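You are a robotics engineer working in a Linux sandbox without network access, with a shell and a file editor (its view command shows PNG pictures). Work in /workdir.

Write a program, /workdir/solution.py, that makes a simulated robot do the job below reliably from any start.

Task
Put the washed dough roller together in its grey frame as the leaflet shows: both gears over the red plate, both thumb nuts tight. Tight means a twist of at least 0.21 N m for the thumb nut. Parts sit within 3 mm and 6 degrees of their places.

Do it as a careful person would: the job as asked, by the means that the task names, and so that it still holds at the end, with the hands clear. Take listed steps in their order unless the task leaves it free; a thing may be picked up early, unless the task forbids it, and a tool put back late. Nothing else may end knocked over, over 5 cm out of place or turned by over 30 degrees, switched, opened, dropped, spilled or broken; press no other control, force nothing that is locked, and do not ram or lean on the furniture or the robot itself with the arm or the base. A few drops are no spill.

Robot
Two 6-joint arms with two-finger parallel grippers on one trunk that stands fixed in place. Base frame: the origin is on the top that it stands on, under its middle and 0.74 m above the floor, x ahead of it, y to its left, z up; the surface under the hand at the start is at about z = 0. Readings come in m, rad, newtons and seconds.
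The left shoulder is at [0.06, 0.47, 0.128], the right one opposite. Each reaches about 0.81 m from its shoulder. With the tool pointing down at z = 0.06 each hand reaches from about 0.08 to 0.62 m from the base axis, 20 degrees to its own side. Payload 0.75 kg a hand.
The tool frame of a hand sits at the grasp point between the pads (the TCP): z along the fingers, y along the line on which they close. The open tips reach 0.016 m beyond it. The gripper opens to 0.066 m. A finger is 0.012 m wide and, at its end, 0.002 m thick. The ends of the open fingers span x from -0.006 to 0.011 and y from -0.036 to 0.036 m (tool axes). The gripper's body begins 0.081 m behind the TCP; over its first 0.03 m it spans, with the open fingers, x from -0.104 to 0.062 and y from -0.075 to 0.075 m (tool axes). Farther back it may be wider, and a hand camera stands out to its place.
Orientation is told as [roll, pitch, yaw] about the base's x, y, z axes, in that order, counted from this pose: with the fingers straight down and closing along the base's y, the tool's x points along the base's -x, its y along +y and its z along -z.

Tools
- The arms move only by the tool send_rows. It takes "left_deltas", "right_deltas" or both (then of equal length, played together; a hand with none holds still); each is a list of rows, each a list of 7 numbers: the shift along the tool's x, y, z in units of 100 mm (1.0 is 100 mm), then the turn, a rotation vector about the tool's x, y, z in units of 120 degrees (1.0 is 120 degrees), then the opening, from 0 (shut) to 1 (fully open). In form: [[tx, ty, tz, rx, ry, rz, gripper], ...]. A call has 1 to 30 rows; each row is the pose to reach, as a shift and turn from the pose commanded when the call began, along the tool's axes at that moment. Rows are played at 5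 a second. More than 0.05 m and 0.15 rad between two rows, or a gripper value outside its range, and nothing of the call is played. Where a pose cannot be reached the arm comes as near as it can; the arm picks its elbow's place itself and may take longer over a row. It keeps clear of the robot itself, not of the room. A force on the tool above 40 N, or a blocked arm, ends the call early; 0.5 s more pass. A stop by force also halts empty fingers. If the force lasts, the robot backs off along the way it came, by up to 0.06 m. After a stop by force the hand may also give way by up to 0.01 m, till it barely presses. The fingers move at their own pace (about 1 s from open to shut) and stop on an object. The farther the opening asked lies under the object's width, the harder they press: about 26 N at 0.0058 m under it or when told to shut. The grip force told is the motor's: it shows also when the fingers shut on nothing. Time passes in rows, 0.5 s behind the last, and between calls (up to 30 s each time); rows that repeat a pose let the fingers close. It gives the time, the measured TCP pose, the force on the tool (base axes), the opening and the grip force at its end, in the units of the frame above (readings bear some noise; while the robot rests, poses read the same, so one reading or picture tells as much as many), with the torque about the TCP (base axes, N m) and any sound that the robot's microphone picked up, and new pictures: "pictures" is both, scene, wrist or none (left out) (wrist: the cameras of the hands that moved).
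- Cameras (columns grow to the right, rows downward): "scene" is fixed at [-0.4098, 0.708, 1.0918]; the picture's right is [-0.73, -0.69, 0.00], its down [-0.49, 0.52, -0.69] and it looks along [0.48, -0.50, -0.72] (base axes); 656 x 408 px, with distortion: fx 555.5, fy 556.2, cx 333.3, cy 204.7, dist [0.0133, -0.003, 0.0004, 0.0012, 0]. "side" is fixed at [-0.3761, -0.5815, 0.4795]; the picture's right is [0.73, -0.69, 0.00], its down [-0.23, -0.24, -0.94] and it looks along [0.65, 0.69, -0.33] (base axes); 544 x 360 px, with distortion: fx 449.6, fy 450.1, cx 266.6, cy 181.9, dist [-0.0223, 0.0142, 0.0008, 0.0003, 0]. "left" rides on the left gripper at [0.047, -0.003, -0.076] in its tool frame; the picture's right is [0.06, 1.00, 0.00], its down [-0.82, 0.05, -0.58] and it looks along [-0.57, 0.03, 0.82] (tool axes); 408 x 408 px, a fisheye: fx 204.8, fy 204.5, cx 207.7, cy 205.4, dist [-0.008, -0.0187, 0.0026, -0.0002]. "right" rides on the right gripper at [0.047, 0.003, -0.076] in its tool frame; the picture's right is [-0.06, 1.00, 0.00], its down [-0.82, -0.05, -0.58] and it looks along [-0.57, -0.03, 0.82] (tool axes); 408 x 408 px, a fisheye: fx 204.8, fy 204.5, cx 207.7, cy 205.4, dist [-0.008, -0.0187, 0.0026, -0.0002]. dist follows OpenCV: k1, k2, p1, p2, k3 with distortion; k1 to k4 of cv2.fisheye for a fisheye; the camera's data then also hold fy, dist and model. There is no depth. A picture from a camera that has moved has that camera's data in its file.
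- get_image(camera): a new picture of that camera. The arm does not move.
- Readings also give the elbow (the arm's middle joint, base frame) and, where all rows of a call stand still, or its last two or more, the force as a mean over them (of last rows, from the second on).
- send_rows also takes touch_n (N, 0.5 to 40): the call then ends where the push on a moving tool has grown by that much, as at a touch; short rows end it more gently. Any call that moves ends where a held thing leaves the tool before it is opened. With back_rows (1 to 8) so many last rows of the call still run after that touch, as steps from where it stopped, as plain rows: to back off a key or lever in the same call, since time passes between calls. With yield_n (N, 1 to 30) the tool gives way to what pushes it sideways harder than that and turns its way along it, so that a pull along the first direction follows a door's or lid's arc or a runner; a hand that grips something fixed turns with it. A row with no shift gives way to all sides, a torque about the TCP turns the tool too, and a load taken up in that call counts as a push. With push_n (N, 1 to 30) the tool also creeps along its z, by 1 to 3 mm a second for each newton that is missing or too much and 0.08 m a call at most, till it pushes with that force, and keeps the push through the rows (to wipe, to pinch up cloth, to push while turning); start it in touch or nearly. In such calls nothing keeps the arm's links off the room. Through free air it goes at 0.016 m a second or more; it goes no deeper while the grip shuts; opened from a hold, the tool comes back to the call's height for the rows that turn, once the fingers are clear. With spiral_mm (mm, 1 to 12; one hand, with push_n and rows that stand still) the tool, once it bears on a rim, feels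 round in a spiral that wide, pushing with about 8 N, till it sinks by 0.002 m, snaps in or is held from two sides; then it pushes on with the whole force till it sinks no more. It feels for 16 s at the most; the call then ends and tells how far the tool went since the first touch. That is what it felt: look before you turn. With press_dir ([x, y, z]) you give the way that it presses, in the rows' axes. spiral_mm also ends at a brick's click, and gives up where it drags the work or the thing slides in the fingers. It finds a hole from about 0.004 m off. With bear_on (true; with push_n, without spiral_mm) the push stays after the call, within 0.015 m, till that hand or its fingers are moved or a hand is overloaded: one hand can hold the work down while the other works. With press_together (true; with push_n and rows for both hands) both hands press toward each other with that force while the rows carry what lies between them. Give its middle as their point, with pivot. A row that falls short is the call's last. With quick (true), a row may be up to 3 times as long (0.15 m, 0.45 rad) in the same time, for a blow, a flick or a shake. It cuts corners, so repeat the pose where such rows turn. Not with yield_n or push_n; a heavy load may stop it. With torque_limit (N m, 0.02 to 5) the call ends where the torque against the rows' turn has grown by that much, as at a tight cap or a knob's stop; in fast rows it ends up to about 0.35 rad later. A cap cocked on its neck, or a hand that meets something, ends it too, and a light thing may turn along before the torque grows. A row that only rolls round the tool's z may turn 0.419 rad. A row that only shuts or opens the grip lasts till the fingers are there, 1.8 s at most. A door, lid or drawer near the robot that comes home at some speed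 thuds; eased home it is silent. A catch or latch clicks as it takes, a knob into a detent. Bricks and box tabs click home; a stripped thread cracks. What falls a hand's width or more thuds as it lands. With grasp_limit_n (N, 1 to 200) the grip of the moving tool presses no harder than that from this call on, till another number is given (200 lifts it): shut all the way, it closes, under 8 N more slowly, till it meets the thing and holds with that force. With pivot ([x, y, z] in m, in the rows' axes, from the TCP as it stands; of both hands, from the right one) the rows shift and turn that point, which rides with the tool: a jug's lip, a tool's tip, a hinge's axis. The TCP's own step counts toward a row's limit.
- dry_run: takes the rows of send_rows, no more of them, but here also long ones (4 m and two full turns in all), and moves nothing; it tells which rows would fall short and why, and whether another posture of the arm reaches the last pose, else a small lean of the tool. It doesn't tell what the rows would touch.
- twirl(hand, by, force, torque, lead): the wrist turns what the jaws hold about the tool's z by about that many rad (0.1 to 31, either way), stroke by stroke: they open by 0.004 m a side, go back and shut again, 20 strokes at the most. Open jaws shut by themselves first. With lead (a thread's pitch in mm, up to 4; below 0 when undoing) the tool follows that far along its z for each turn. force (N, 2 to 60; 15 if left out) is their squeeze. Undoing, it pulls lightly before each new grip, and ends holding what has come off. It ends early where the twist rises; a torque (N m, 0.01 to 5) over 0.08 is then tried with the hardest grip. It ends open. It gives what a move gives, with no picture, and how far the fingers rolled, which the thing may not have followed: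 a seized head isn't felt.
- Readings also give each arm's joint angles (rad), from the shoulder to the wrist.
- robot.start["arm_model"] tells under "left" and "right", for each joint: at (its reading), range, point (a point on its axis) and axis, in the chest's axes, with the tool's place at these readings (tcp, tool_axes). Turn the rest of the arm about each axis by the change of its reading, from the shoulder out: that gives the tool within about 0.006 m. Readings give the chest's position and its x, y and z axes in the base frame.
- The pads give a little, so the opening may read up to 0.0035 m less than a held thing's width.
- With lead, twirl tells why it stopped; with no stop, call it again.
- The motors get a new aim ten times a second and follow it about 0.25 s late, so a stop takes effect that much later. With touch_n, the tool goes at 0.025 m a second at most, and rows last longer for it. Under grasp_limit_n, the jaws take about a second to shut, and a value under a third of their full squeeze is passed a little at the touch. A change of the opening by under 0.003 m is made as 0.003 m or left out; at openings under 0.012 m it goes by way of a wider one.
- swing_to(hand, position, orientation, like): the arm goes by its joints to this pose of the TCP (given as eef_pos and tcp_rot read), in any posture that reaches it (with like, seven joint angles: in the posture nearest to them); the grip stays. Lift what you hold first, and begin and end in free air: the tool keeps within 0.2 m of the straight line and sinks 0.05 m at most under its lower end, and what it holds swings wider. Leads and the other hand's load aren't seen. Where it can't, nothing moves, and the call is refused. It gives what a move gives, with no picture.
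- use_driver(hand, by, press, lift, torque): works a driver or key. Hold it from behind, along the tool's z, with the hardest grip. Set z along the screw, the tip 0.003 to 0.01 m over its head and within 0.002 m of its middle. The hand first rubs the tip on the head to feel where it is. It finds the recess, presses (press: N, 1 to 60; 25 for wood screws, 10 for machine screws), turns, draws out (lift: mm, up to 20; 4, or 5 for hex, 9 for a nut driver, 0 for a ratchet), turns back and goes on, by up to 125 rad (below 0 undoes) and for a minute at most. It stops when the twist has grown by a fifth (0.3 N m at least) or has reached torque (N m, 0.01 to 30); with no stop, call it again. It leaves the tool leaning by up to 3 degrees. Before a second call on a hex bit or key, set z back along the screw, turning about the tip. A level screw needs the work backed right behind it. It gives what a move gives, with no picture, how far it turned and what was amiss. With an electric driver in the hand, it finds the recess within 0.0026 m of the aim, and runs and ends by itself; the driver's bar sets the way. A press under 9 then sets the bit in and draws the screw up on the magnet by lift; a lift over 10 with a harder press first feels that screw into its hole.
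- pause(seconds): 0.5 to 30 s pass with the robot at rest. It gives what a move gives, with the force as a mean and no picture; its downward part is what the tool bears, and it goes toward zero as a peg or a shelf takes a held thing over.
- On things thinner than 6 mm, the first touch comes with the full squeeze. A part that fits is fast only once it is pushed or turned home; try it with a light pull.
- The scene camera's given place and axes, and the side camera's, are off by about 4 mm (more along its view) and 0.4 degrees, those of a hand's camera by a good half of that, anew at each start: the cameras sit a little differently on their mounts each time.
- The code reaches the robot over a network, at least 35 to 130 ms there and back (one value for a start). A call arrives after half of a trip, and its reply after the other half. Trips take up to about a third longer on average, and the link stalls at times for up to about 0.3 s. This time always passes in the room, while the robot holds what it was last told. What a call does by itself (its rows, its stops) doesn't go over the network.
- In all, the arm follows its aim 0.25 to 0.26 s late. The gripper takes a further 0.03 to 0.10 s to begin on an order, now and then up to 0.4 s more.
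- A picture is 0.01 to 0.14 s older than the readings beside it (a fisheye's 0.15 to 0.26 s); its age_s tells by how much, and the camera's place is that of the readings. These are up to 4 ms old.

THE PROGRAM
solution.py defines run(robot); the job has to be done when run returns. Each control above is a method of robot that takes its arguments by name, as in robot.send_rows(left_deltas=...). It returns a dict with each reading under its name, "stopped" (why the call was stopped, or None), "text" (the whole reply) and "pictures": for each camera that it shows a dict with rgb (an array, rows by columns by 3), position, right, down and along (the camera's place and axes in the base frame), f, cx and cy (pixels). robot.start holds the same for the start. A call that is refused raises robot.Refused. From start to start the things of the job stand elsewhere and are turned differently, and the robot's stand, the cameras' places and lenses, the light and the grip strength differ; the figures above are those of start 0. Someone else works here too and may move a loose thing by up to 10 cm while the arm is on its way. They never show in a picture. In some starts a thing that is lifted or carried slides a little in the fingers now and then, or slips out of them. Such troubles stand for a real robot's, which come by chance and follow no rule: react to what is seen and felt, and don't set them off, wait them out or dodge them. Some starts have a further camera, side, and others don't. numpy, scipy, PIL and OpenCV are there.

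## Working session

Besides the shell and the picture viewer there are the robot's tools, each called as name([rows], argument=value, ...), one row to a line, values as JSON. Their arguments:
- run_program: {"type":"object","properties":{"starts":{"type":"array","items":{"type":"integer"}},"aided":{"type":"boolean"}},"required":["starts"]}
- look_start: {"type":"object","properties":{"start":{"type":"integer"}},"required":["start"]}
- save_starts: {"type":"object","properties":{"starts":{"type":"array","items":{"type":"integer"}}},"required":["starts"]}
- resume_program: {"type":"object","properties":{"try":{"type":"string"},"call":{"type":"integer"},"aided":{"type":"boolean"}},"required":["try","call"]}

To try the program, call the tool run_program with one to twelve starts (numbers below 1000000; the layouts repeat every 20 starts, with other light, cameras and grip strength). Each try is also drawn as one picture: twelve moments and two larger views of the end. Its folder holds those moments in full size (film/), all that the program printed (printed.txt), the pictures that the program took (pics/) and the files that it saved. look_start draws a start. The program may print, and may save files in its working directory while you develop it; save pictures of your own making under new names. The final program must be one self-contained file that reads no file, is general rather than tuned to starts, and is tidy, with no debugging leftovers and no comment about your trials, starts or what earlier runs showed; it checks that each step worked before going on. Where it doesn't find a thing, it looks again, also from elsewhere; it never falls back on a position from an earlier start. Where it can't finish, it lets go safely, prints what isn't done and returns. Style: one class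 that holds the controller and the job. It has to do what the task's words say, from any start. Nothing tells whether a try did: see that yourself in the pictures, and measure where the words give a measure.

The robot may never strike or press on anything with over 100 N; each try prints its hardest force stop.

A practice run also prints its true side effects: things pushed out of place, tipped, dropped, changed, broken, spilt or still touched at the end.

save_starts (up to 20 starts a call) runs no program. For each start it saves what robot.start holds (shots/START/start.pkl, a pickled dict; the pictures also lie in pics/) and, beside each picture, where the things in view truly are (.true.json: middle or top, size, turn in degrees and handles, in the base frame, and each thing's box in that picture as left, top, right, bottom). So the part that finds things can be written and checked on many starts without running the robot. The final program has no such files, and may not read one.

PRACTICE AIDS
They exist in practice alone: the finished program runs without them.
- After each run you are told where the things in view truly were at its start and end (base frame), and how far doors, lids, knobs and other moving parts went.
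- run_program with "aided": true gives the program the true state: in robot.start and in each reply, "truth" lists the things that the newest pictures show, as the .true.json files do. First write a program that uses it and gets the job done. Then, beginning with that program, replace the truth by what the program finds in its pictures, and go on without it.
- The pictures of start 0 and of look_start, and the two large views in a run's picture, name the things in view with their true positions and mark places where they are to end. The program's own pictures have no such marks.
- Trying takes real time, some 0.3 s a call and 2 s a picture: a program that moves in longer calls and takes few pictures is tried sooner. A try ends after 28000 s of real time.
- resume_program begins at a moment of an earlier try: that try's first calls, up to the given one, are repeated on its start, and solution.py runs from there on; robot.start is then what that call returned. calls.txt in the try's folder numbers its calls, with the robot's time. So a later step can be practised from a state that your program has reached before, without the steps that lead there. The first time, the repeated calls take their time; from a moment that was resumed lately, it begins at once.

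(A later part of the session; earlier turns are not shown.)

run_program(starts=[196,197,198,199,200,201,202,203,204,205,206,207])

```text
start 196: the program ran to its end; ended at 1202 s after 709 calls; force stops 0; side effects: none; picture: runs/044_start196/film.png
truly, at the start (base frame, m): lower bearing block middle [0.383, -0.365, 0.009], turned 101.0 degrees; lower bearing block middle [0.176, -0.245, 0.009], turned -5.0 degrees; middle bearing block middle [0.087, 0.026, 0.021], turned -26.0 degrees; middle bearing block middle [0.368, -0.097, 0.021], turned -87.0 degrees; upper bearing block middle [0.202, -0.151, 0.019], turned 171.0 degrees; upper bearing block middle [0.079, -0.133, 0.019], turned -24.0 degrees; handwheel roller middle [0.135, 0.246, 0.036], turned -91.0 degrees; plain roller middle [0.225, 0.253, 0.036], turned -91.0 degrees; dough chute middle [0.335, 0.206, 0.017], turned 61.0 degrees; dough chute middle [0.477, -0.267, 0.017], turned -27.0 degrees; bridge bar middle [0.365, 0.033, 0.006], turned -93.0 degrees; thumb nut middle [0.466, 0.306, 0.008], turned 150.0 degrees; thumb nut middle [0.339, -0.164, 0.008], turned 33.0 degrees; dough roller leaflet middle [0.523, 0.038, 0.133], turned -89.0 degrees; roller rest middle [0.18, 0.259, 0.02], turned -91.0 degrees
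truly, at the end (base frame, m): lower bearing block middle [0.22, 0.085, 0.039], turned -90.0 degrees; lower bearing block middle [0.22, -0.045, 0.039], turned -90.0 degrees; middle bearing block middle [0.22, 0.085, 0.069], turned -90.0 degrees; middle bearing block middle [0.22, -0.045, 0.069], turned -90.0 degrees; upper bearing block middle [0.22, -0.045, 0.108], turned 90.0 degrees; upper bearing block middle [0.22, 0.085, 0.108], turned -90.0 degrees; handwheel roller middle [0.219, 0.006, 0.048], turned -90.0 degrees; plain roller middle [0.22, 0.013, 0.089], turned -90.0 degrees; dough chute middle [0.273, 0.02, 0.063], turned -89.0 degrees; dough chute middle [0.167, 0.02, 0.063], turned -90.0 degrees; bridge bar middle [0.22, 0.019, 0.134], turned 90.0 degrees; thumb nut middle [0.193, 0.085, 0.148], turned 59.0 degrees; thumb nut middle [0.247, -0.045, 0.148], turned -159.0 degrees; roller rest middle [0.18, 0.259, 0.02], turned -91.0 degrees
Done. The thumb nuts took 0.30 and 0.31 N m.

start 197: the program ran to its end; ended at 990 s after 576 calls; force stops 0; side effects: none; picture: runs/044_start197/film.png
truly, at the start (base frame, m): lower bearing block middle [0.094, -0.059, 0.009], turned 155.0 degrees; lower bearing block middle [0.252, -0.35, 0.009], turned -124.0 degrees; middle bearing block middle [0.403, -0.393, 0.021], turned 141.0 degrees; middle bearing block middle [0.292, -0.407, 0.021], turned -86.0 degrees; upper bearing block middle [0.394, -0.231, 0.019], turned 105.0 degrees; upper bearing block middle [0.509, -0.325, 0.019], turned 180.0 degrees; handwheel roller middle [0.142, 0.249, 0.036], turned -116.0 degrees; plain roller middle [0.227, 0.217, 0.036], turned -116.0 degrees; dough chute middle [0.468, 0.383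, 0.017], turned -117.0 degrees; dough chute middle [0.187, -0.219, 0.017], turned 173.0 degrees; bridge bar middle [0.414, -0.019, 0.006], turned 81.0 degrees; thumb nut middle [0.456, 0.258, 0.008], turned 19.0 degrees; thumb nut middle [0.335, -0.319, 0.008], turned -7.0 degrees; roller rest middle [0.188, 0.243, 0.02], turned -116.0 degrees
truly, at the end (base frame, m): lower bearing block middle [0.27, 0.035, 0.039], turned 90.0 degrees; lower bearing block middle [0.27, -0.095, 0.039], turned 90.0 degrees; middle bearing block middle [0.27, 0.035, 0.069], turned 90.0 degrees; middle bearing block middle [0.27, -0.095, 0.069], turned -90.0 degrees; upper bearing block middle [0.27, -0.095, 0.108], turned 90.0 degrees; upper bearing block middle [0.27, 0.035, 0.108], turned 90.0 degrees; handwheel roller middle [0.27, -0.044, 0.048], turned -90.0 degrees; plain roller middle [0.27, -0.036, 0.089], turned -90.0 degrees; dough chute middle [0.217, -0.031, 0.063], turned 90.0 degrees; dough chute middle [0.323, -0.03, 0.063], turned 90.0 degrees; bridge bar middle [0.27, -0.03, 0.134], turned 90.0 degrees; thumb nut middle [0.243, 0.035, 0.148], turned 17.0 degrees; thumb nut middle [0.297, -0.095, 0.148], turned -167.0 degrees; roller rest middle [0.188, 0.242, 0.02], turned -116.0 degrees
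Done. The thumb nuts took 0.43 and 0.30 N m.

start 198: the program ran to its end; ended at 1082 s after 657 calls; force stops 0; side effects: none; picture: runs/044_start198/film.png
truly, at the start (base frame, m): lower bearing block middle [0.405, -0.29, 0.009], turned -140.0 degrees; lower bearing block middle [0.35, -0.362, 0.009], turned 95.0 degrees; middle bearing block middle [0.166, 0.082, 0.021], turned 29.0 degrees; middle bearing block middle [0.137, -0.046, 0.021], turned -59.0 degrees; upper bearing block middle [0.422, 0.087, 0.019], turned 133.0 degrees; upper bearing block middle [0.539, -0.413, 0.019], turned -167.0 degrees; handwheel roller middle [0.185, 0.251, 0.036], turned -118.0 degrees; plain roller middle [0.268, 0.216, 0.036], turned -118.0 degrees; dough chute middle [0.345, -0.222, 0.017], turned 178.0 degrees; dough chute middle [0.443, -0.43, 0.017], turned 90.0 degrees; bridge bar middle [0.467, -0.03, 0.006], turned -90.0 degrees; thumb nut middle [0.387, 0.204, 0.008], turned -159.0 degrees; thumb nut middle [0.209, -0.275, 0.008], turned 157.0 degrees; roller rest middle [0.23, 0.243, 0.02], turned -118.0 degrees
truly, at the end (base frame, m): lower bearing block middle [0.32, 0.035, 0.039], turned 90.0 degrees; lower bearing block middle [0.32, -0.095, 0.039], turned 90.0 degrees; middle bearing block middle [0.32, 0.035, 0.069], turned 90.0 degrees; middle bearing block middle [0.32, -0.095, 0.069], turned 90.0 degrees; upper bearing block middle [0.32, 0.035, 0.108], turned -90.0 degrees; upper bearing block middle [0.32, -0.095, 0.108], turned 90.0 degrees; handwheel roller middle [0.32, -0.045, 0.048], turned -90.0 degrees; plain roller middle [0.32, -0.037, 0.089], turned -90.0 degrees; dough chute middle [0.373, -0.03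, 0.063], turned -90.0 degrees; dough chute middle [0.267, -0.03, 0.063], turned -91.0 degrees; bridge bar middle [0.321, -0.029, 0.134], turned -90.0 degrees; thumb nut middle [0.293, 0.035, 0.148], turned -167.0 degrees; thumb nut middle [0.347, -0.095, 0.148], turned -26.0 degrees; roller rest middle [0.231, 0.243, 0.02], turned -119.0 degrees
The lower bearing block slipped out of the fingers.
Done. The thumb nuts took 0.43 and 0.35 N m.

start 199: the program ran to its end; ended at 1321 s after 780 calls; force stops 0; side effects: none; picture: runs/044_start199/film.png
truly, at the start (base frame, m): lower bearing block middle [0.2, 0.069, 0.009], turned -68.0 degrees; lower bearing block middle [0.537, -0.312, 0.009], turned 65.0 degrees; middle bearing block middle [0.474, -0.147, 0.021], turned 56.0 degrees; middle bearing block middle [0.132, -0.145, 0.021], turned -71.0 degrees; upper bearing block middle [0.413, -0.178, 0.019], turned 82.0 degrees; upper bearing block middle [0.496, -0.224, 0.019], turned 30.0 degrees; handwheel roller middle [0.197, 0.316, 0.036], turned -109.0 degrees; plain roller middle [0.285, 0.296, 0.036], turned -109.0 degrees; dough chute middle [0.486, 0.302, 0.017], turned -93.0 degrees; dough chute middle [0.333, -0.297, 0.017], turned 124.0 degrees; bridge bar middle [0.467, 0.02, 0.006], turned -90.0 degrees; thumb nut middle [0.494, 0.155, 0.008], turned 165.0 degrees; thumb nut middle [0.343, -0.151, 0.008], turned -30.0 degrees; roller rest middle [0.244, 0.316, 0.02], turned -109.0 degrees; dough roller leaflet middle [0.634, 0.02, 0.133], turned -90.0 degrees
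truly, at the end (base frame, m): lower bearing block middle [0.32, 0.085, 0.039], turned 90.0 degrees; lower bearing block middle [0.32, -0.045, 0.039], turned 90.0 degrees; middle bearing block middle [0.32, 0.085, 0.069], turned 90.0 degrees; middle bearing block middle [0.32, -0.045, 0.069], turned -90.0 degrees; upper bearing block middle [0.32, 0.085, 0.108], turned -90.0 degrees; upper bearing block middle [0.32, -0.045, 0.108], turned 90.0 degrees; handwheel roller middle [0.321, 0.005, 0.048], turned -90.0 degrees; plain roller middle [0.32, 0.014, 0.089], turned -90.0 degrees; dough chute middle [0.373, 0.02, 0.063], turned 90.0 degrees; dough chute middle [0.267, 0.02, 0.063], turned -89.0 degrees; bridge bar middle [0.321, 0.019, 0.134], turned -90.0 degrees; thumb nut middle [0.293, 0.085, 0.148], turned 87.0 degrees; thumb nut middle [0.347, -0.045, 0.148], turned -122.0 degrees; roller rest middle [0.242, 0.32, 0.02], turned -109.0 degrees
The plain roller slipped out of the fingers.
The plain roller slipped out of the fingers.
Done. The thumb nuts took 0.35 and 0.31 N m.

start 200: the program ran to its end; ended at 1019 s after 605 calls; force stops 0; side effects: none; picture: runs/044_start200/film.png
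truly, at the start (base frame, m): lower bearing block middle [0.151, 0.135, 0.009], turned 105.0 degrees; lower bearing block middle [0.443, -0.132, 0.009], turned 74.0 degrees; middle bearing block middle [0.109, -0.023, 0.021], turned -29.0 degrees; middle bearing block middle [0.127, -0.113, 0.021], turned 94.0 degrees; upper bearing block middle [0.138, 0.071, 0.019], turned 54.0 degrees; upper bearing block middle [0.512, -0.27, 0.019], turned 116.0 degrees; handwheel roller middle [0.142, 0.269, 0.036], turned -76.0 degrees; plain roller middle [0.227, 0.299, 0.036], turned -76.0 degrees; dough chute middle [0.396, 0.149, 0.017], turned -129.0 degrees; dough chute middle [0.35, -0.195, 0.017], turned -93.0 degrees; bridge bar middle [0.412, -0.015, 0.006], turned -87.0 degrees; thumb nut middle [0.599, 0.288, 0.008], turned 32.0 degrees; thumb nut middle [0.188, -0.162, 0.008], turned 17.0 degrees; roller rest middle [0.181, 0.294, 0.02], turned -76.0 degrees; dough roller leaflet middle [0.577, 0.006, 0.133], turned -90.0 degrees
truly, at the end (base frame, m): lower bearing block middle [0.27, 0.085, 0.039], turned -90.0 degrees; lower bearing block middle [0.27, -0.045, 0.039], turned -90.0 degrees; middle bearing block middle [0.27, 0.085, 0.069], turned -90.0 degrees; middle bearing block middle [0.27, -0.045, 0.069], turned 90.0 degrees; upper bearing block middle [0.27, 0.085, 0.108], turned -90.0 degrees; upper bearing block middle [0.27, -0.045, 0.108], turned 90.0 degrees; handwheel roller middle [0.27, 0.005, 0.048], turned -90.0 degrees; plain roller middle [0.27, 0.013, 0.089], turned -90.0 degrees; dough chute middle [0.217, 0.02, 0.063], turned 90.0 degrees; dough chute middle [0.323, 0.02, 0.063], turned -90.0 degrees; bridge bar middle [0.27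, 0.02, 0.134], turned -90.0 degrees; thumb nut middle [0.243, 0.085, 0.148], turned -110.0 degrees; thumb nut middle [0.297, -0.045, 0.148], turned -159.0 degrees; roller rest middle [0.181, 0.294, 0.02], turned -76.0 degrees
Done. The thumb nuts took 0.33 and 0.34 N m.

start 201: the program ran to its end; ended at 1167 s after 672 calls; force stops 0; side effects: none; picture: runs/044_start201/film.png
truly, at the start (base frame, m): lower bearing block middle [0.429, -0.408, 0.009], turned 68.0 degrees; lower bearing block middle [0.437, -0.259, 0.009], turned -22.0 degrees; middle bearing block middle [0.213, 0.01, 0.021], turned -27.0 degrees; middle bearing block middle [0.158, -0.122, 0.021], turned 82.0 degrees; upper bearing block middle [0.203, -0.24, 0.019], turned -141.0 degrees; upper bearing block middle [0.373, -0.267, 0.019], turned 29.0 degrees; handwheel roller middle [0.32, 0.164, 0.036], turned -91.0 degrees; plain roller middle [0.41, 0.17, 0.036], turned -92.0 degrees; dough chute middle [0.52, 0.22, 0.017], turned 25.0 degrees; dough chute middle [0.336, -0.372, 0.017], turned 3.0 degrees; bridge bar middle [0.453, -0.03, 0.006], turned -86.0 degrees; thumb nut middle [0.654, 0.224, 0.008], turned -63.0 degrees; thumb nut middle [0.24, -0.344, 0.008], turned 150.0 degrees; roller rest middle [0.365, 0.177, 0.02], turned -91.0 degrees; dough roller leaflet middle [0.623, -0.085, 0.133], turned -90.0 degrees
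truly, at the end (base frame, m): lower bearing block middle [0.32, -0.145, 0.039], turned -90.0 degrees; lower bearing block middle [0.32, -0.015, 0.039], turned -90.0 degrees; middle bearing block middle [0.32, -0.015, 0.069], turned 90.0 degrees; middle bearing block middle [0.32, -0.145, 0.069], turned -90.0 degrees; upper bearing block middle [0.32, -0.015, 0.108], turned -90.0 degrees; upper bearing block middle [0.32, -0.145, 0.108], turned -90.0 degrees; handwheel roller middle [0.32, -0.096, 0.048], turned -90.0 degrees; plain roller middle [0.32, -0.086, 0.089], turned -90.0 degrees; dough chute middle [0.267, -0.08, 0.063], turned 90.0 degrees; dough chute middle [0.373, -0.08, 0.063], turned -90.0 degrees; bridge bar middle [0.321, -0.08, 0.134], turned -90.0 degrees; thumb nut middle [0.293, -0.015, 0.148], turned -167.0 degrees; thumb nut middle [0.347, -0.145, 0.148], turned -30.0 degrees; roller rest middle [0.364, 0.177, 0.02], turned -92.0 degrees
Done. The thumb nuts took 0.46 and 0.33 N m.

start 202: the program ran to its end; ended at 1214 s after 685 calls; force stops 0; side effects: none; picture: runs/044_start202/film.png
truly, at the start (base frame, m): lower bearing block middle [0.352, -0.111, 0.009], turned 27.0 degrees; lower bearing block middle [0.245, -0.1, 0.009], turned -8.0 degrees; middle bearing block middle [0.088, -0.039, 0.021], turned -107.0 degrees; middle bearing block middle [0.411, -0.106, 0.021], turned -154.0 degrees; upper bearing block middle [0.266, -0.247, 0.019], turned -35.0 degrees; upper bearing block middle [0.358, -0.189, 0.019], turned -81.0 degrees; handwheel roller middle [0.215, 0.35, 0.036], turned -93.0 degrees; plain roller middle [0.305, 0.354, 0.036], turned -93.0 degrees; dough chute middle [0.439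, 0.259, 0.017], turned 62.0 degrees; dough chute middle [0.485, -0.132, 0.017], turned -96.0 degrees; bridge bar middle [0.468, 0.103, 0.006], turned 87.0 degrees; thumb nut middle [0.585, 0.378, 0.008], turned 162.0 degrees; thumb nut middle [0.431, -0.032, 0.008], turned 71.0 degrees; roller rest middle [0.259, 0.362, 0.02], turned -93.0 degrees; dough roller leaflet middle [0.631, 0.064, 0.133], turned -90.0 degrees
truly, at the end (base frame, m): lower bearing block middle [0.32, 0.135, 0.039], turned -90.0 degrees; lower bearing block middle [0.32, 0.005, 0.039], turned 90.0 degrees; middle bearing block middle [0.32, 0.135, 0.069], turned -90.0 degrees; middle bearing block middle [0.32, 0.005, 0.069], turned 90.0 degrees; upper bearing block middle [0.32, 0.135, 0.108], turned -90.0 degrees; upper bearing block middle [0.32, 0.005, 0.108], turned -90.0 degrees; handwheel roller middle [0.321, 0.056, 0.048], turned -90.0 degrees; plain roller middle [0.32, 0.064, 0.089], turned -90.0 degrees; dough chute middle [0.373, 0.07, 0.063], turned -90.0 degrees; dough chute middle [0.267, 0.07, 0.063], turned -90.0 degrees; bridge bar middle [0.321, 0.071, 0.134], turned -90.0 degrees; thumb nut middle [0.293, 0.135, 0.148], turned 154.0 degrees; thumb nut middle [0.347, 0.005, 0.148], turned 177.0 degrees; roller rest middle [0.26, 0.362, 0.02], turned -93.0 degrees
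Done. The thumb nuts took 0.36 and 0.40 N m.

start 203: the program ran to its end; ended at 1381 s after 794 calls; force stops 0; side effects: none; picture: runs/044_start203/film.png
truly, at the start (base frame, m): lower bearing block middle [0.313, -0.215, 0.009], turned 159.0 degrees; lower bearing block middle [0.277, -0.104, 0.009], turned 33.0 degrees; middle bearing block middle [0.166, -0.255, 0.021], turned 127.0 degrees; middle bearing block middle [0.465, -0.201, 0.021], turned -140.0 degrees; upper bearing block middle [0.031, -0.115, 0.019], turned 81.0 degrees; upper bearing block middle [0.44, -0.324, 0.019], turned -35.0 degrees; handwheel roller middle [0.245, 0.337, 0.036], turned -86.0 degrees; plain roller middle [0.334, 0.352, 0.036], turned -86.0 degrees; dough chute middle [0.54, 0.402, 0.017], turned 51.0 degrees; dough chute middle [0.366, -0.122, 0.017], turned -94.0 degrees; bridge bar middle [0.356, 0.033, 0.006], turned -95.0 degrees; thumb nut middle [0.057, 0.344, 0.008], turned -13.0 degrees; thumb nut middle [0.247, -0.235, 0.008], turned 80.0 degrees; dough roller leaflet middle [0.523, 0.071, 0.133], turned -88.0 degrees; roller rest middle [0.288, 0.355, 0.02], turned -86.0 degrees
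truly, at the end (base frame, m): lower bearing block middle [0.22, 0.005, 0.039], turned 90.0 degrees; lower bearing block middle [0.22, 0.135, 0.039], turned -90.0 degrees; middle bearing block middle [0.22, 0.005, 0.069], turned -90.0 degrees; middle bearing block middle [0.22, 0.135, 0.069], turned -90.0 degrees; upper bearing block middle [0.22, 0.135, 0.108], turned 90.0 degrees; upper bearing block middle [0.22, 0.005, 0.108], turned 90.0 degrees; handwheel roller middle [0.22, 0.054, 0.048], turned -90.0 degrees; plain roller middle [0.22, 0.064, 0.089], turned -90.0 degrees; dough chute middle [0.273, 0.069, 0.063], turned -90.0 degrees; dough chute middle [0.167, 0.07, 0.063], turned -90.0 degrees; bridge bar middle [0.221, 0.069, 0.134], turned -90.0 degrees; thumb nut middle [0.193, 0.135, 0.148], turned 11.0 degrees; thumb nut middle [0.247, 0.005, 0.148], turned -130.0 degrees; roller rest middle [0.288, 0.355, 0.02], turned -86.0 degrees
The lower bearing block slipped out of the fingers.
The thumb nut slipped out of the fingers.
Done. The thumb nuts took 0.49 and 0.34 N m.

start 204: the program ran to its end; ended at 1131 s after 657 calls; force stops 0; side effects: none; picture: runs/044_start204/film.png
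truly, at the start (base frame, m): lower bearing block middle [0.488, -0.216, 0.009], turned -167.0 degrees; lower bearing block middle [0.428, -0.063, 0.009], turned 136.0 degrees; middle bearing block middle [0.298, -0.106, 0.021], turned 111.0 degrees; middle bearing block middle [0.171, -0.063, 0.021], turned 45.0 degrees; upper bearing block middle [0.095, -0.135, 0.019], turned -59.0 degrees; upper bearing block middle [0.446, -0.156, 0.019], turned -102.0 degrees; handwheel roller middle [0.283, 0.366, 0.036], turned -90.0 degrees; plain roller middle [0.373, 0.375, 0.036], turned -90.0 degrees; dough chute middle [0.55, 0.451, 0.017], turned 69.0 degrees; dough chute middle [0.465, -0.323, 0.017], turned -117.0 degrees; bridge bar middle [0.452, 0.062, 0.006], turned -92.0 degrees; thumb nut middle [0.149, 0.242, 0.008], turned -83.0 degrees; thumb nut middle [0.564, -0.159, 0.008], turned -35.0 degrees; dough roller leaflet middle [0.631, 0.105, 0.133], turned -91.0 degrees; roller rest middle [0.327, 0.381, 0.02], turned -90.0 degrees
truly, at the end (base frame, m): lower bearing block middle [0.32, 0.005, 0.039], turned -90.0 degrees; lower bearing block middle [0.32, 0.135, 0.039], turned -90.0 degrees; middle bearing block middle [0.32, 0.005, 0.069], turned 90.0 degrees; middle bearing block middle [0.32, 0.135, 0.069], turned -90.0 degrees; upper bearing block middle [0.32, 0.135, 0.108], turned 89.0 degrees; upper bearing block middle [0.32, 0.005, 0.108], turned -90.0 degrees; handwheel roller middle [0.32, 0.055, 0.048], turned -90.0 degrees; plain roller middle [0.321, 0.064, 0.089], turned -90.0 degrees; dough chute middle [0.373, 0.07, 0.063], turned -90.0 degrees; dough chute middle [0.267, 0.07, 0.063], turned -90.0 degrees; bridge bar middle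 [0.32, 0.07, 0.134], turned -90.0 degrees; thumb nut middle [0.293, 0.135, 0.148], turned -89.0 degrees; thumb nut middle [0.347, 0.005, 0.148], turned 42.0 degrees; roller rest middle [0.326, 0.381, 0.02], turned -90.0 degrees
Done. The thumb nuts took 0.36 and 0.31 N m.

start 205: the program ran to its end; ended at 1026 s after 613 calls; force stops 0; side effects: none; picture: runs/044_start205/film.png
truly, at the start (base frame, m): lower bearing block middle [0.23, -0.327, 0.009], turned 158.0 degrees; lower bearing block middle [0.464, -0.49, 0.009], turned -113.0 degrees; middle bearing block middle [0.463, -0.402, 0.021], turned -66.0 degrees; middle bearing block middle [0.194, -0.188, 0.021], turned -125.0 degrees; upper bearing block middle [0.552, -0.362, 0.019], turned -59.0 degrees; upper bearing block middle [0.373, -0.406, 0.019], turned 140.0 degrees; handwheel roller middle [0.163, 0.159, 0.036], turned -89.0 degrees; plain roller middle [0.253, 0.168, 0.036], turned -89.0 degrees; dough chute middle [0.516, 0.231, 0.017], turned -38.0 degrees; dough chute middle [0.369, -0.302, 0.017], turned 163.0 degrees; bridge bar middle [0.461, -0.034, 0.006], turned -89.0 degrees; thumb nut middle [0.461, 0.139, 0.008], turned 4.0 degrees; thumb nut middle [0.133, -0.287, 0.008], turned -146.0 degrees; roller rest middle [0.207, 0.174, 0.02], turned -89.0 degrees
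truly, at the end (base frame, m): lower bearing block middle [0.32, -0.015, 0.039], turned 90.0 degrees; lower bearing block middle [0.32, -0.145, 0.039], turned 90.0 degrees; middle bearing block middle [0.32, -0.145, 0.069], turned 90.0 degrees; middle bearing block middle [0.32, -0.015, 0.069], turned -90.0 degrees; upper bearing block middle [0.32, -0.145, 0.108], turned -90.0 degrees; upper bearing block middle [0.32, -0.015, 0.108], turned -90.0 degrees; handwheel roller middle [0.32, -0.095, 0.048], turned -90.0 degrees; plain roller middle [0.32, -0.087, 0.089], turned -90.0 degrees; dough chute middle [0.267, -0.08, 0.063], turned -89.0 degrees; dough chute middle [0.373, -0.08, 0.063], turned 90.0 degrees; bridge bar middle [0.321, -0.08, 0.134], turned -90.0 degrees; thumb nut middle [0.293, -0.015, 0.148], turned 28.0 degrees; thumb nut middle [0.347, -0.145, 0.148], turned 41.0 degrees; roller rest middle [0.209, 0.174, 0.02], turned -89.0 degrees
Done. The thumb nuts took 0.40 and 0.35 N m.

start 206: the program ran to its end; ended at 1025 s after 624 calls; force stops 0; side effects: none; picture: runs/044_start206/film.png
truly, at the start (base frame, m): lower bearing block middle [0.545, -0.217, 0.009], turned -103.0 degrees; lower bearing block middle [0.429, -0.181, 0.009], turned -144.0 degrees; middle bearing block middle [0.29, -0.11, 0.021], turned 128.0 degrees; middle bearing block middle [0.16, 0.083, 0.021], turned -41.0 degrees; upper bearing block middle [0.214, -0.084, 0.019], turned 46.0 degrees; upper bearing block middle [0.55, -0.298, 0.019], turned 37.0 degrees; handwheel roller middle [0.269, 0.346, 0.036], turned -68.0 degrees; plain roller middle [0.349, 0.388, 0.036], turned -68.0 degrees; dough chute middle [0.522, 0.35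, 0.017], turned 115.0 degrees; dough chute middle [0.277, -0.217, 0.017], turned 71.0 degrees; bridge bar middle [0.458, 0.164, 0.006], turned -102.0 degrees; thumb nut middle [0.504, 0.489, 0.008], turned 16.0 degrees; thumb nut middle [0.368, -0.214, 0.008], turned -148.0 degrees; roller rest middle [0.305, 0.376, 0.02], turned -68.0 degrees; dough roller leaflet middle [0.634, 0.07, 0.133], turned -90.0 degrees
truly, at the end (base frame, m): lower bearing block middle [0.32, 0.005, 0.039], turned -90.0 degrees; lower bearing block middle [0.32, 0.135, 0.039], turned -90.0 degrees; middle bearing block middle [0.32, 0.005, 0.069], turned 90.0 degrees; middle bearing block middle [0.32, 0.135, 0.069], turned 90.0 degrees; upper bearing block middle [0.32, 0.135, 0.108], turned 90.0 degrees; upper bearing block middle [0.32, 0.005, 0.108], turned 90.0 degrees; handwheel roller middle [0.32, 0.056, 0.048], turned -90.0 degrees; plain roller middle [0.32, 0.063, 0.089], turned -90.0 degrees; dough chute middle [0.373, 0.07, 0.063], turned 90.0 degrees; dough chute middle [0.267, 0.07, 0.063], turned 90.0 degrees; bridge bar middle [0.32, 0.069, 0.134], turned 90.0 degrees; thumb nut middle [0.293, 0.135, 0.148], turned 0.0 degrees; thumb nut middle [0.347, 0.005, 0.148], turned -113.0 degrees; roller rest middle [0.305, 0.376, 0.02], turned -68.0 degrees
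Done. The thumb nuts took 0.43 and 0.30 N m.

start 207: the program ran to its end; ended at 1150 s after 669 calls; force stops 0; side effects: none; picture: runs/044_start207/film.png
truly, at the start (base frame, m): lower bearing block middle [0.199, 0.103, 0.009], turned 121.0 degrees; lower bearing block middle [0.173, -0.054, 0.009], turned 27.0 degrees; middle bearing block middle [0.415, -0.209, 0.021], turned -71.0 degrees; middle bearing block middle [0.431, -0.352, 0.021], turned 172.0 degrees; upper bearing block middle [0.358, 0.147, 0.019], turned 25.0 degrees; upper bearing block middle [0.635, -0.249, 0.019], turned 36.0 degrees; handwheel roller middle [0.329, 0.341, 0.036], turned -126.0 degrees; plain roller middle [0.407, 0.295, 0.036], turned -126.0 degrees; dough chute middle [0.448, 0.14, 0.017], turned 180.0 degrees; dough chute middle [0.318, -0.298, 0.017], turned -77.0 degrees; bridge bar middle [0.456, 0.018, 0.006], turned -87.0 degrees; thumb nut middle [0.58, 0.316, 0.008], turned 82.0 degrees; thumb nut middle [0.2, -0.141, 0.008], turned 66.0 degrees; roller rest middle [0.374, 0.327, 0.02], turned -126.0 degrees; dough roller leaflet middle [0.62, 0.026, 0.133], turned -90.0 degrees
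truly, at the end (base frame, m): lower bearing block middle [0.32, 0.085, 0.039], turned -90.0 degrees; lower bearing block middle [0.32, -0.045, 0.039], turned -90.0 degrees; middle bearing block middle [0.32, 0.085, 0.069], turned 90.0 degrees; middle bearing block middle [0.32, -0.045, 0.069], turned -90.0 degrees; upper bearing block middle [0.32, 0.085, 0.108], turned 90.0 degrees; upper bearing block middle [0.32, -0.045, 0.108], turned -90.0 degrees; handwheel roller middle [0.319, 0.005, 0.048], turned -90.0 degrees; plain roller middle [0.32, 0.013, 0.089], turned -90.0 degrees; dough chute middle [0.373, 0.02, 0.063], turned 90.0 degrees; dough chute middle [0.267, 0.02, 0.063], turned 90.0 degrees; bridge bar middle [0.32, 0.02, 0.134], turned -90.0 degrees; thumb nut middle [0.293, 0.085, 0.148], turned 20.0 degrees; thumb nut middle [0.347, -0.045, 0.148], turned -62.0 degrees; roller rest middle [0.373, 0.327, 0.02], turned -126.0 degrees
Done. The thumb nuts took 0.33 and 0.38 N m.
```

View /workdir/runs/043_start186/film.png

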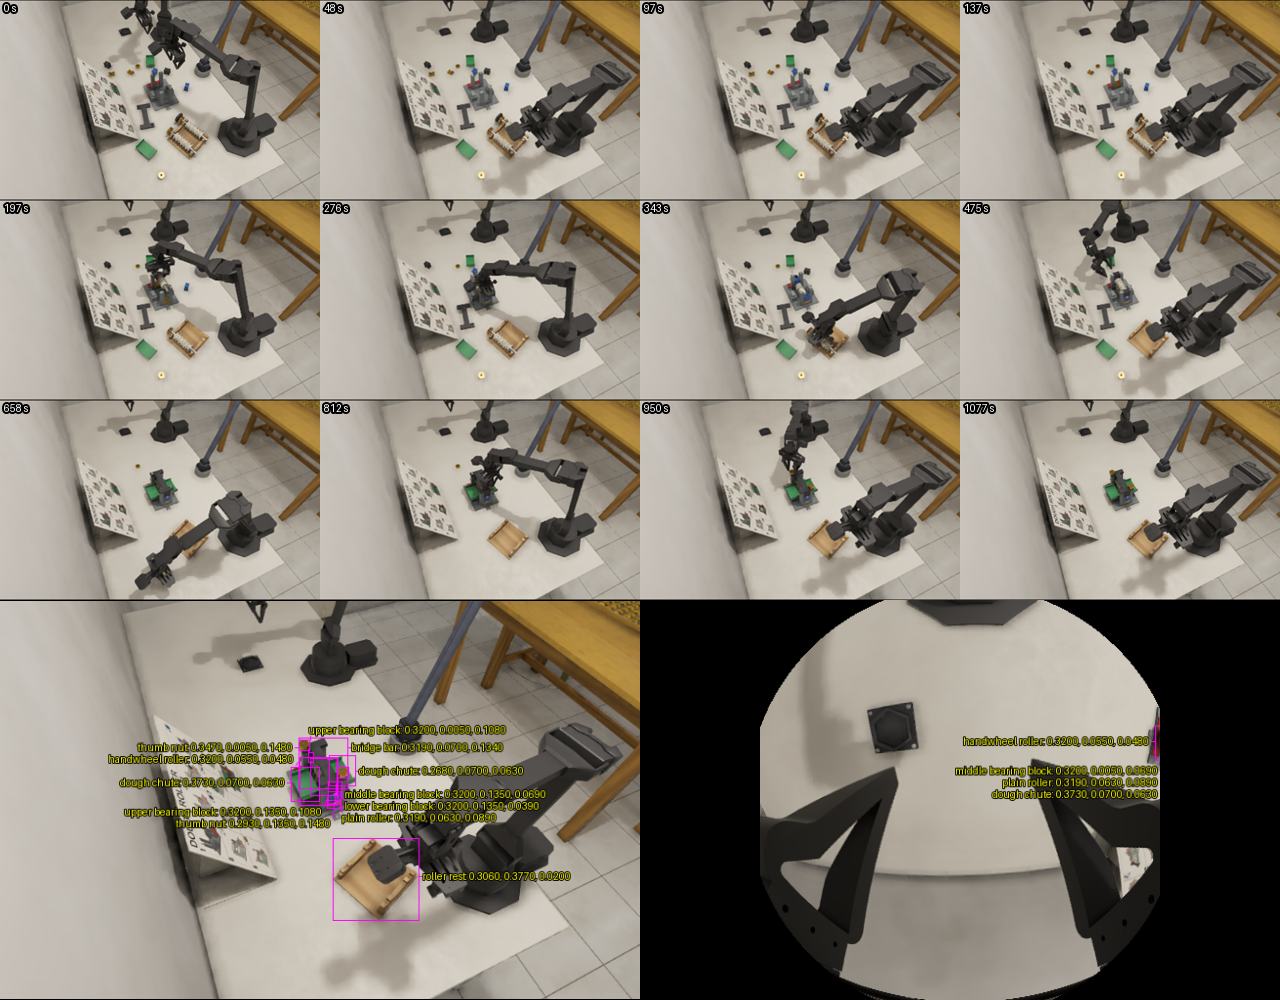

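View /workdir/runs/044_start199/film.png

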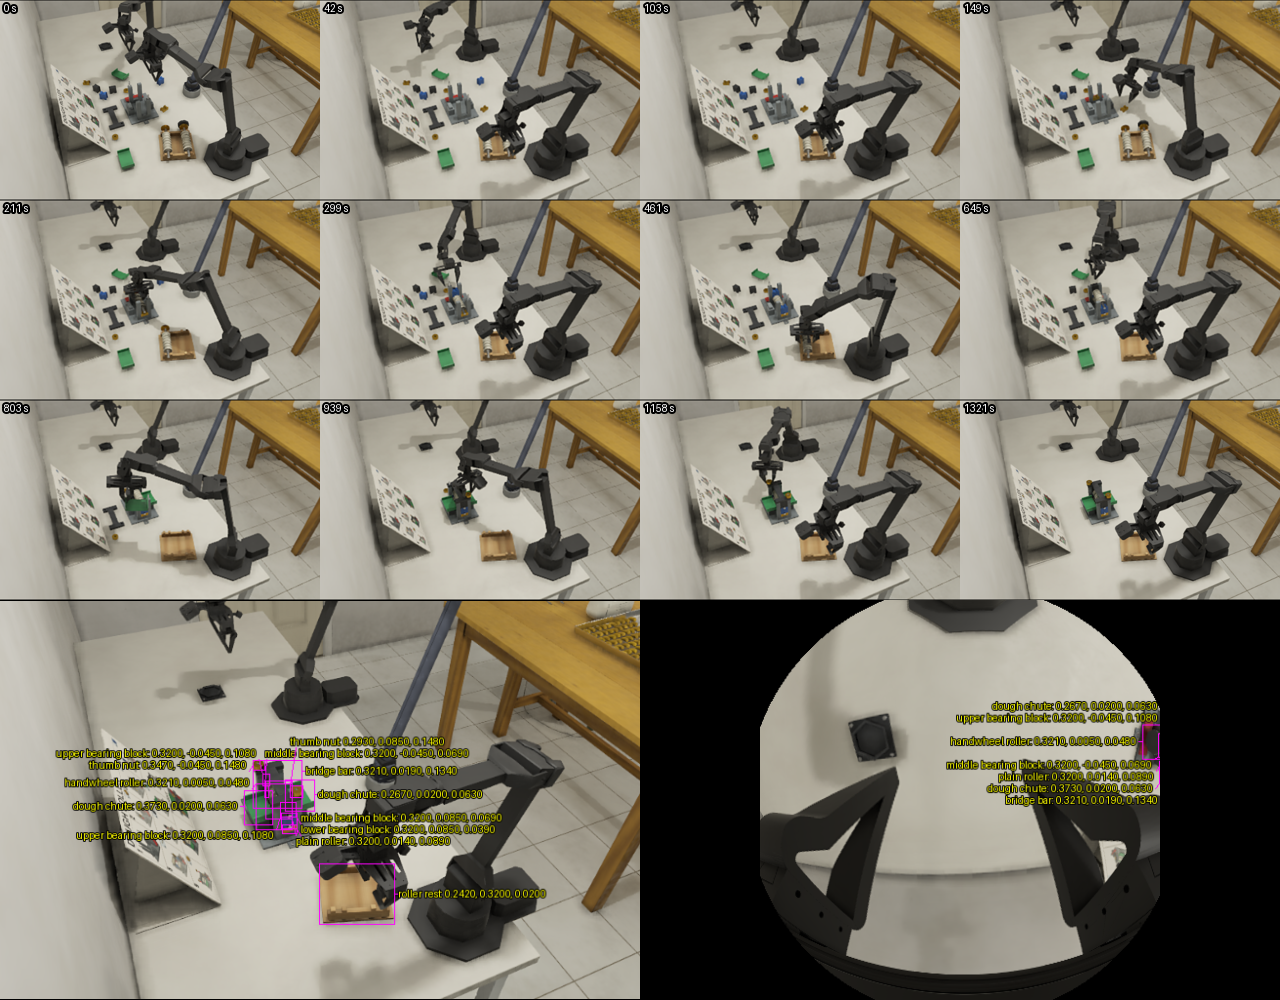

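```bash
cd /workdir; head -5 runs/043_start186/calls.txt; wc -l runs/043_start186/calls.txt; awk '{print $3}' runs/043_start186/calls.txt | sort | uniq -c | sort -rn | head; ls runs/043_start186/film; for d in runs/043_* runs/044_*; do cmp -s $d/solution.py solution.py || echo "differs $d"; done; grep -c slipped runs/043_*/printed.txt runs/044_*/printed.txt | grep -v ':0'; cat runs/043_*/printed.txt runs/044_*/printed.txt | sort | uniq -c | sort -rn; grep -n -E "open\(|truth|imwrite|pickle|\.save\(" solution.py; grep -n "^class \|^def " solution.py
```

```text
1 1.9 s swing_to
2 6.1 s send_rows
3 6.9 s swing_to
4 8.9 s send_rows
5 9.0 s get_image
667 runs/043_start186/calls.txt
    667 s
00_0s.png
01_48s.png
02_97s.png
03_137s.png
04_197s.png
05_276s.png
06_343s.png
07_475s.png
08_658s.png
09_812s.png
10_950s.png
11_1077s.png
runs/043_start184/printed.txt:1
runs/043_start185/printed.txt:2
runs/043_start190/printed.txt:1
runs/043_start192/printed.txt:1
runs/044_start198/printed.txt:1
runs/044_start199/printed.txt:2
runs/044_start203/printed.txt:2
      4 The lower bearing block slipped out of the fingers.
      3 The thumb nut slipped out of the fingers.
      2 The plain roller slipped out of the fingers.
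      2 Done. The thumb nuts took 0.43 and 0.30 N m.
      2 Done. The thumb nuts took 0.36 and 0.40 N m.
      1 The upper bearing block slipped out of the fingers.
      1 Done. The thumb nuts took 0.51 and 0.38 N m.
      1 Done. The thumb nuts took 0.49 and 0.34 N m.
      1 Done. The thumb nuts took 0.46 and 0.33 N m.
      1 Done. The thumb nuts took 0.45 and 0.29 N m.
      1 Done. The thumb nuts took 0.43 and 0.35 N m.
      1 Done. The thumb nuts took 0.40 and 0.35 N m.
      1 Done. The thumb nuts took 0.39 and 0.36 N m.
      1 Done. The thumb nuts took 0.39 and 0.29 N m.
      1 Done. The thumb nuts took 0.38 and 0.31 N m.
      1 Done. The thumb nuts took 0.37 and 0.33 N m.
      1 Done. The thumb nuts took 0.36 and 0.31 N m.
      1 Done. The thumb nuts took 0.36 and 0.29 N m.
      1 Done. The thumb nuts took 0.35 and 0.32 N m.
      1 Done. The thumb nuts took 0.35 and 0.31 N m.
      1 Done. The thumb nuts took 0.35 and 0.29 N m.
      1 Done. The thumb nuts took 0.33 and 0.38 N m.
      1 Done. The thumb nuts took 0.33 and 0.34 N m.
      1 Done. The thumb nuts took 0.32 and 0.30 N m.
      1 Done. The thumb nuts took 0.30 and 0.31 N m.
      1 Done. The thumb nuts took 0.29 and 0.38 N m.
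27:def rigid(position=(0, 0, 0), rotvec=(0, 0, 0)):
34:def turn(axis, angle):
38:def from_axes(axes, position):
45:def inverse(pose):
52:def apply(pose, points):
56:def twist(pose):
61:def about(centre, motion):
66:def raised(pose, height):
70:def between(start, end, share):
76:def norm(vectors):
80:def unit(vectors):
84:def angle_of(pose):
91:def chain(arm, q):
106:def forward(arm, q):
110:def jacobian(arm, q, point):
115:def wrist_offset(arm, tool):
119:def solve_joints(arm, tool, roll_near=0.0):
134:def gravity_load(arm, q, payload=0.0):
148:def box(x0, x1, y0, y1, z0, z1):
152:def ring(radius, z, x=0.0, y=0.0):
157:def cylinder(radius, z0, z1, x=0.0, y=0.0):
161:def disc(radius, x0, x1):
166:def solid(pieces):
178:def distance(shape, points):
184:def clearance(points, things, far=0.03):
198:def hides(shape, eye, points, grow=-0.06 * MM):
209:def edge_model(pieces, lines=(), step=1.0):
240:def surface_points(shape, spacing):
258:def frame_pieces():
271:def block_pieces(height, groove_above, groove_below):
281:def roller_pieces(handwheel, ribs=True):
290:def chute_pieces():
295:def bridge_pieces():
299:def leaflet_model():
309:def leaflet_room(above):
352:def hand_points(opening):
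357:def finger_lines(opening):
377:def pinches(point, yaws, width, tilts, beyond=0.0, pinch=PINCH, cost=0.0, seats=True):
388:def bite(kind, tool, opening):
409:def make_kind(name, colour, pieces, grasps, seats, entry, lines=(), lies=(), **more):
430:def block_kind(name, colour, height, grooves, seat, tips, **more):
446:def roller_kind(name, handwheel, seat, balance, slope):
458:def chute_kind():
467:def bridge_kind():
475:def nut_kind():
496:def headings(kind, rest, step):
512:def project(view, points):
531:def sight_line(view, pixel):
538:def at_height(view, pixel, height):
543:def make_view(picture):
563:def lookup(image, pixels):
569:def in_sight(view, points, hiders=()):
582:def facing(shape, sight):
589:def visible_edges(view, shape, pose, hiders=(), most=500):
599:def edge_pixels(view, points, along):
606:def find_edges(view, pixels, normals, spread):
626:def fit_points(view, edges_at, centre, slack, spreads):
654:def fit(view, shape, pose, slack, hiders=(), centre=None, spreads=(2.5, 2, 1.5, 1.2, 1, 0.8, 0.8)):
670:def edge_map(view, blur):
687:def edge_layer(normals):
691:def rank(view, shape, poses, hiders=(), reach=0, blur=1.2, alike=False):
716:def slid(view, shape, pose, pixel):
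722:def grounded(view, shape, found):
728:def silhouette(view, things):
738:def widened(mask, pixels):
742:def colour_masks(view):
758:def blobs(mask):
767:def match(view, kind, pose, slack, hiders, centre=None, **options):
783:def best_match(view, kind, poses, slack, hiders):
787:def wheel_agrees(view, kind, pose):
793:def refind(view, kind, pose, hiders):
808:def refind_either_way(view, kind, pose, hiders):
814:def identify(view, kind, area, pixel, hiders, rests):
826:def coloured_spots(views, colour, things, same_colour):
849:def has_room(kind, pose, things):
857:def blank_covered(view, spot, reach, hiders):
869:def agreement(view, kind, turns, places, blur):
884:def any_poses(views, kind, spot, flat):
905:def locate(views, kind, spot, hiders):
938:def read_tool(reading, name):
944:def make_arm(start, name):
957:def true_joints(arm, q, errors):
963:def true_tool(arm, q):
967:def true_camera(arm, q, errors):
971:def joints_for(arm, tool, roll_near=0.0):
977:def within_range(arm, joints, known):
983:def strain(arm, tool):
995:def crowding(tool, opening, things):
1002:def lag_terms(arm, q, way):
1007:def learn_lag(arm, way):
1019:def best_nudge(slopes, miss):
1032:def hand_pose(position, yaw=0.0, pitch=0.0):
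1062:def is_home(offset, share=1.0):
1067:def middle_of(part):
1071:def straight_up(rise=LOOK_HEIGHT):
1076:def clear_rise(part):
1081:def slant(kind, pose):
1086:def stands_free(part):
1090:def from_above(grasp):
1095:def halo(kind, spot):
1101:def printed(colour):
1106:def bodies(parts, without):
1110:class Assembler:
2273:def run(robot):
```

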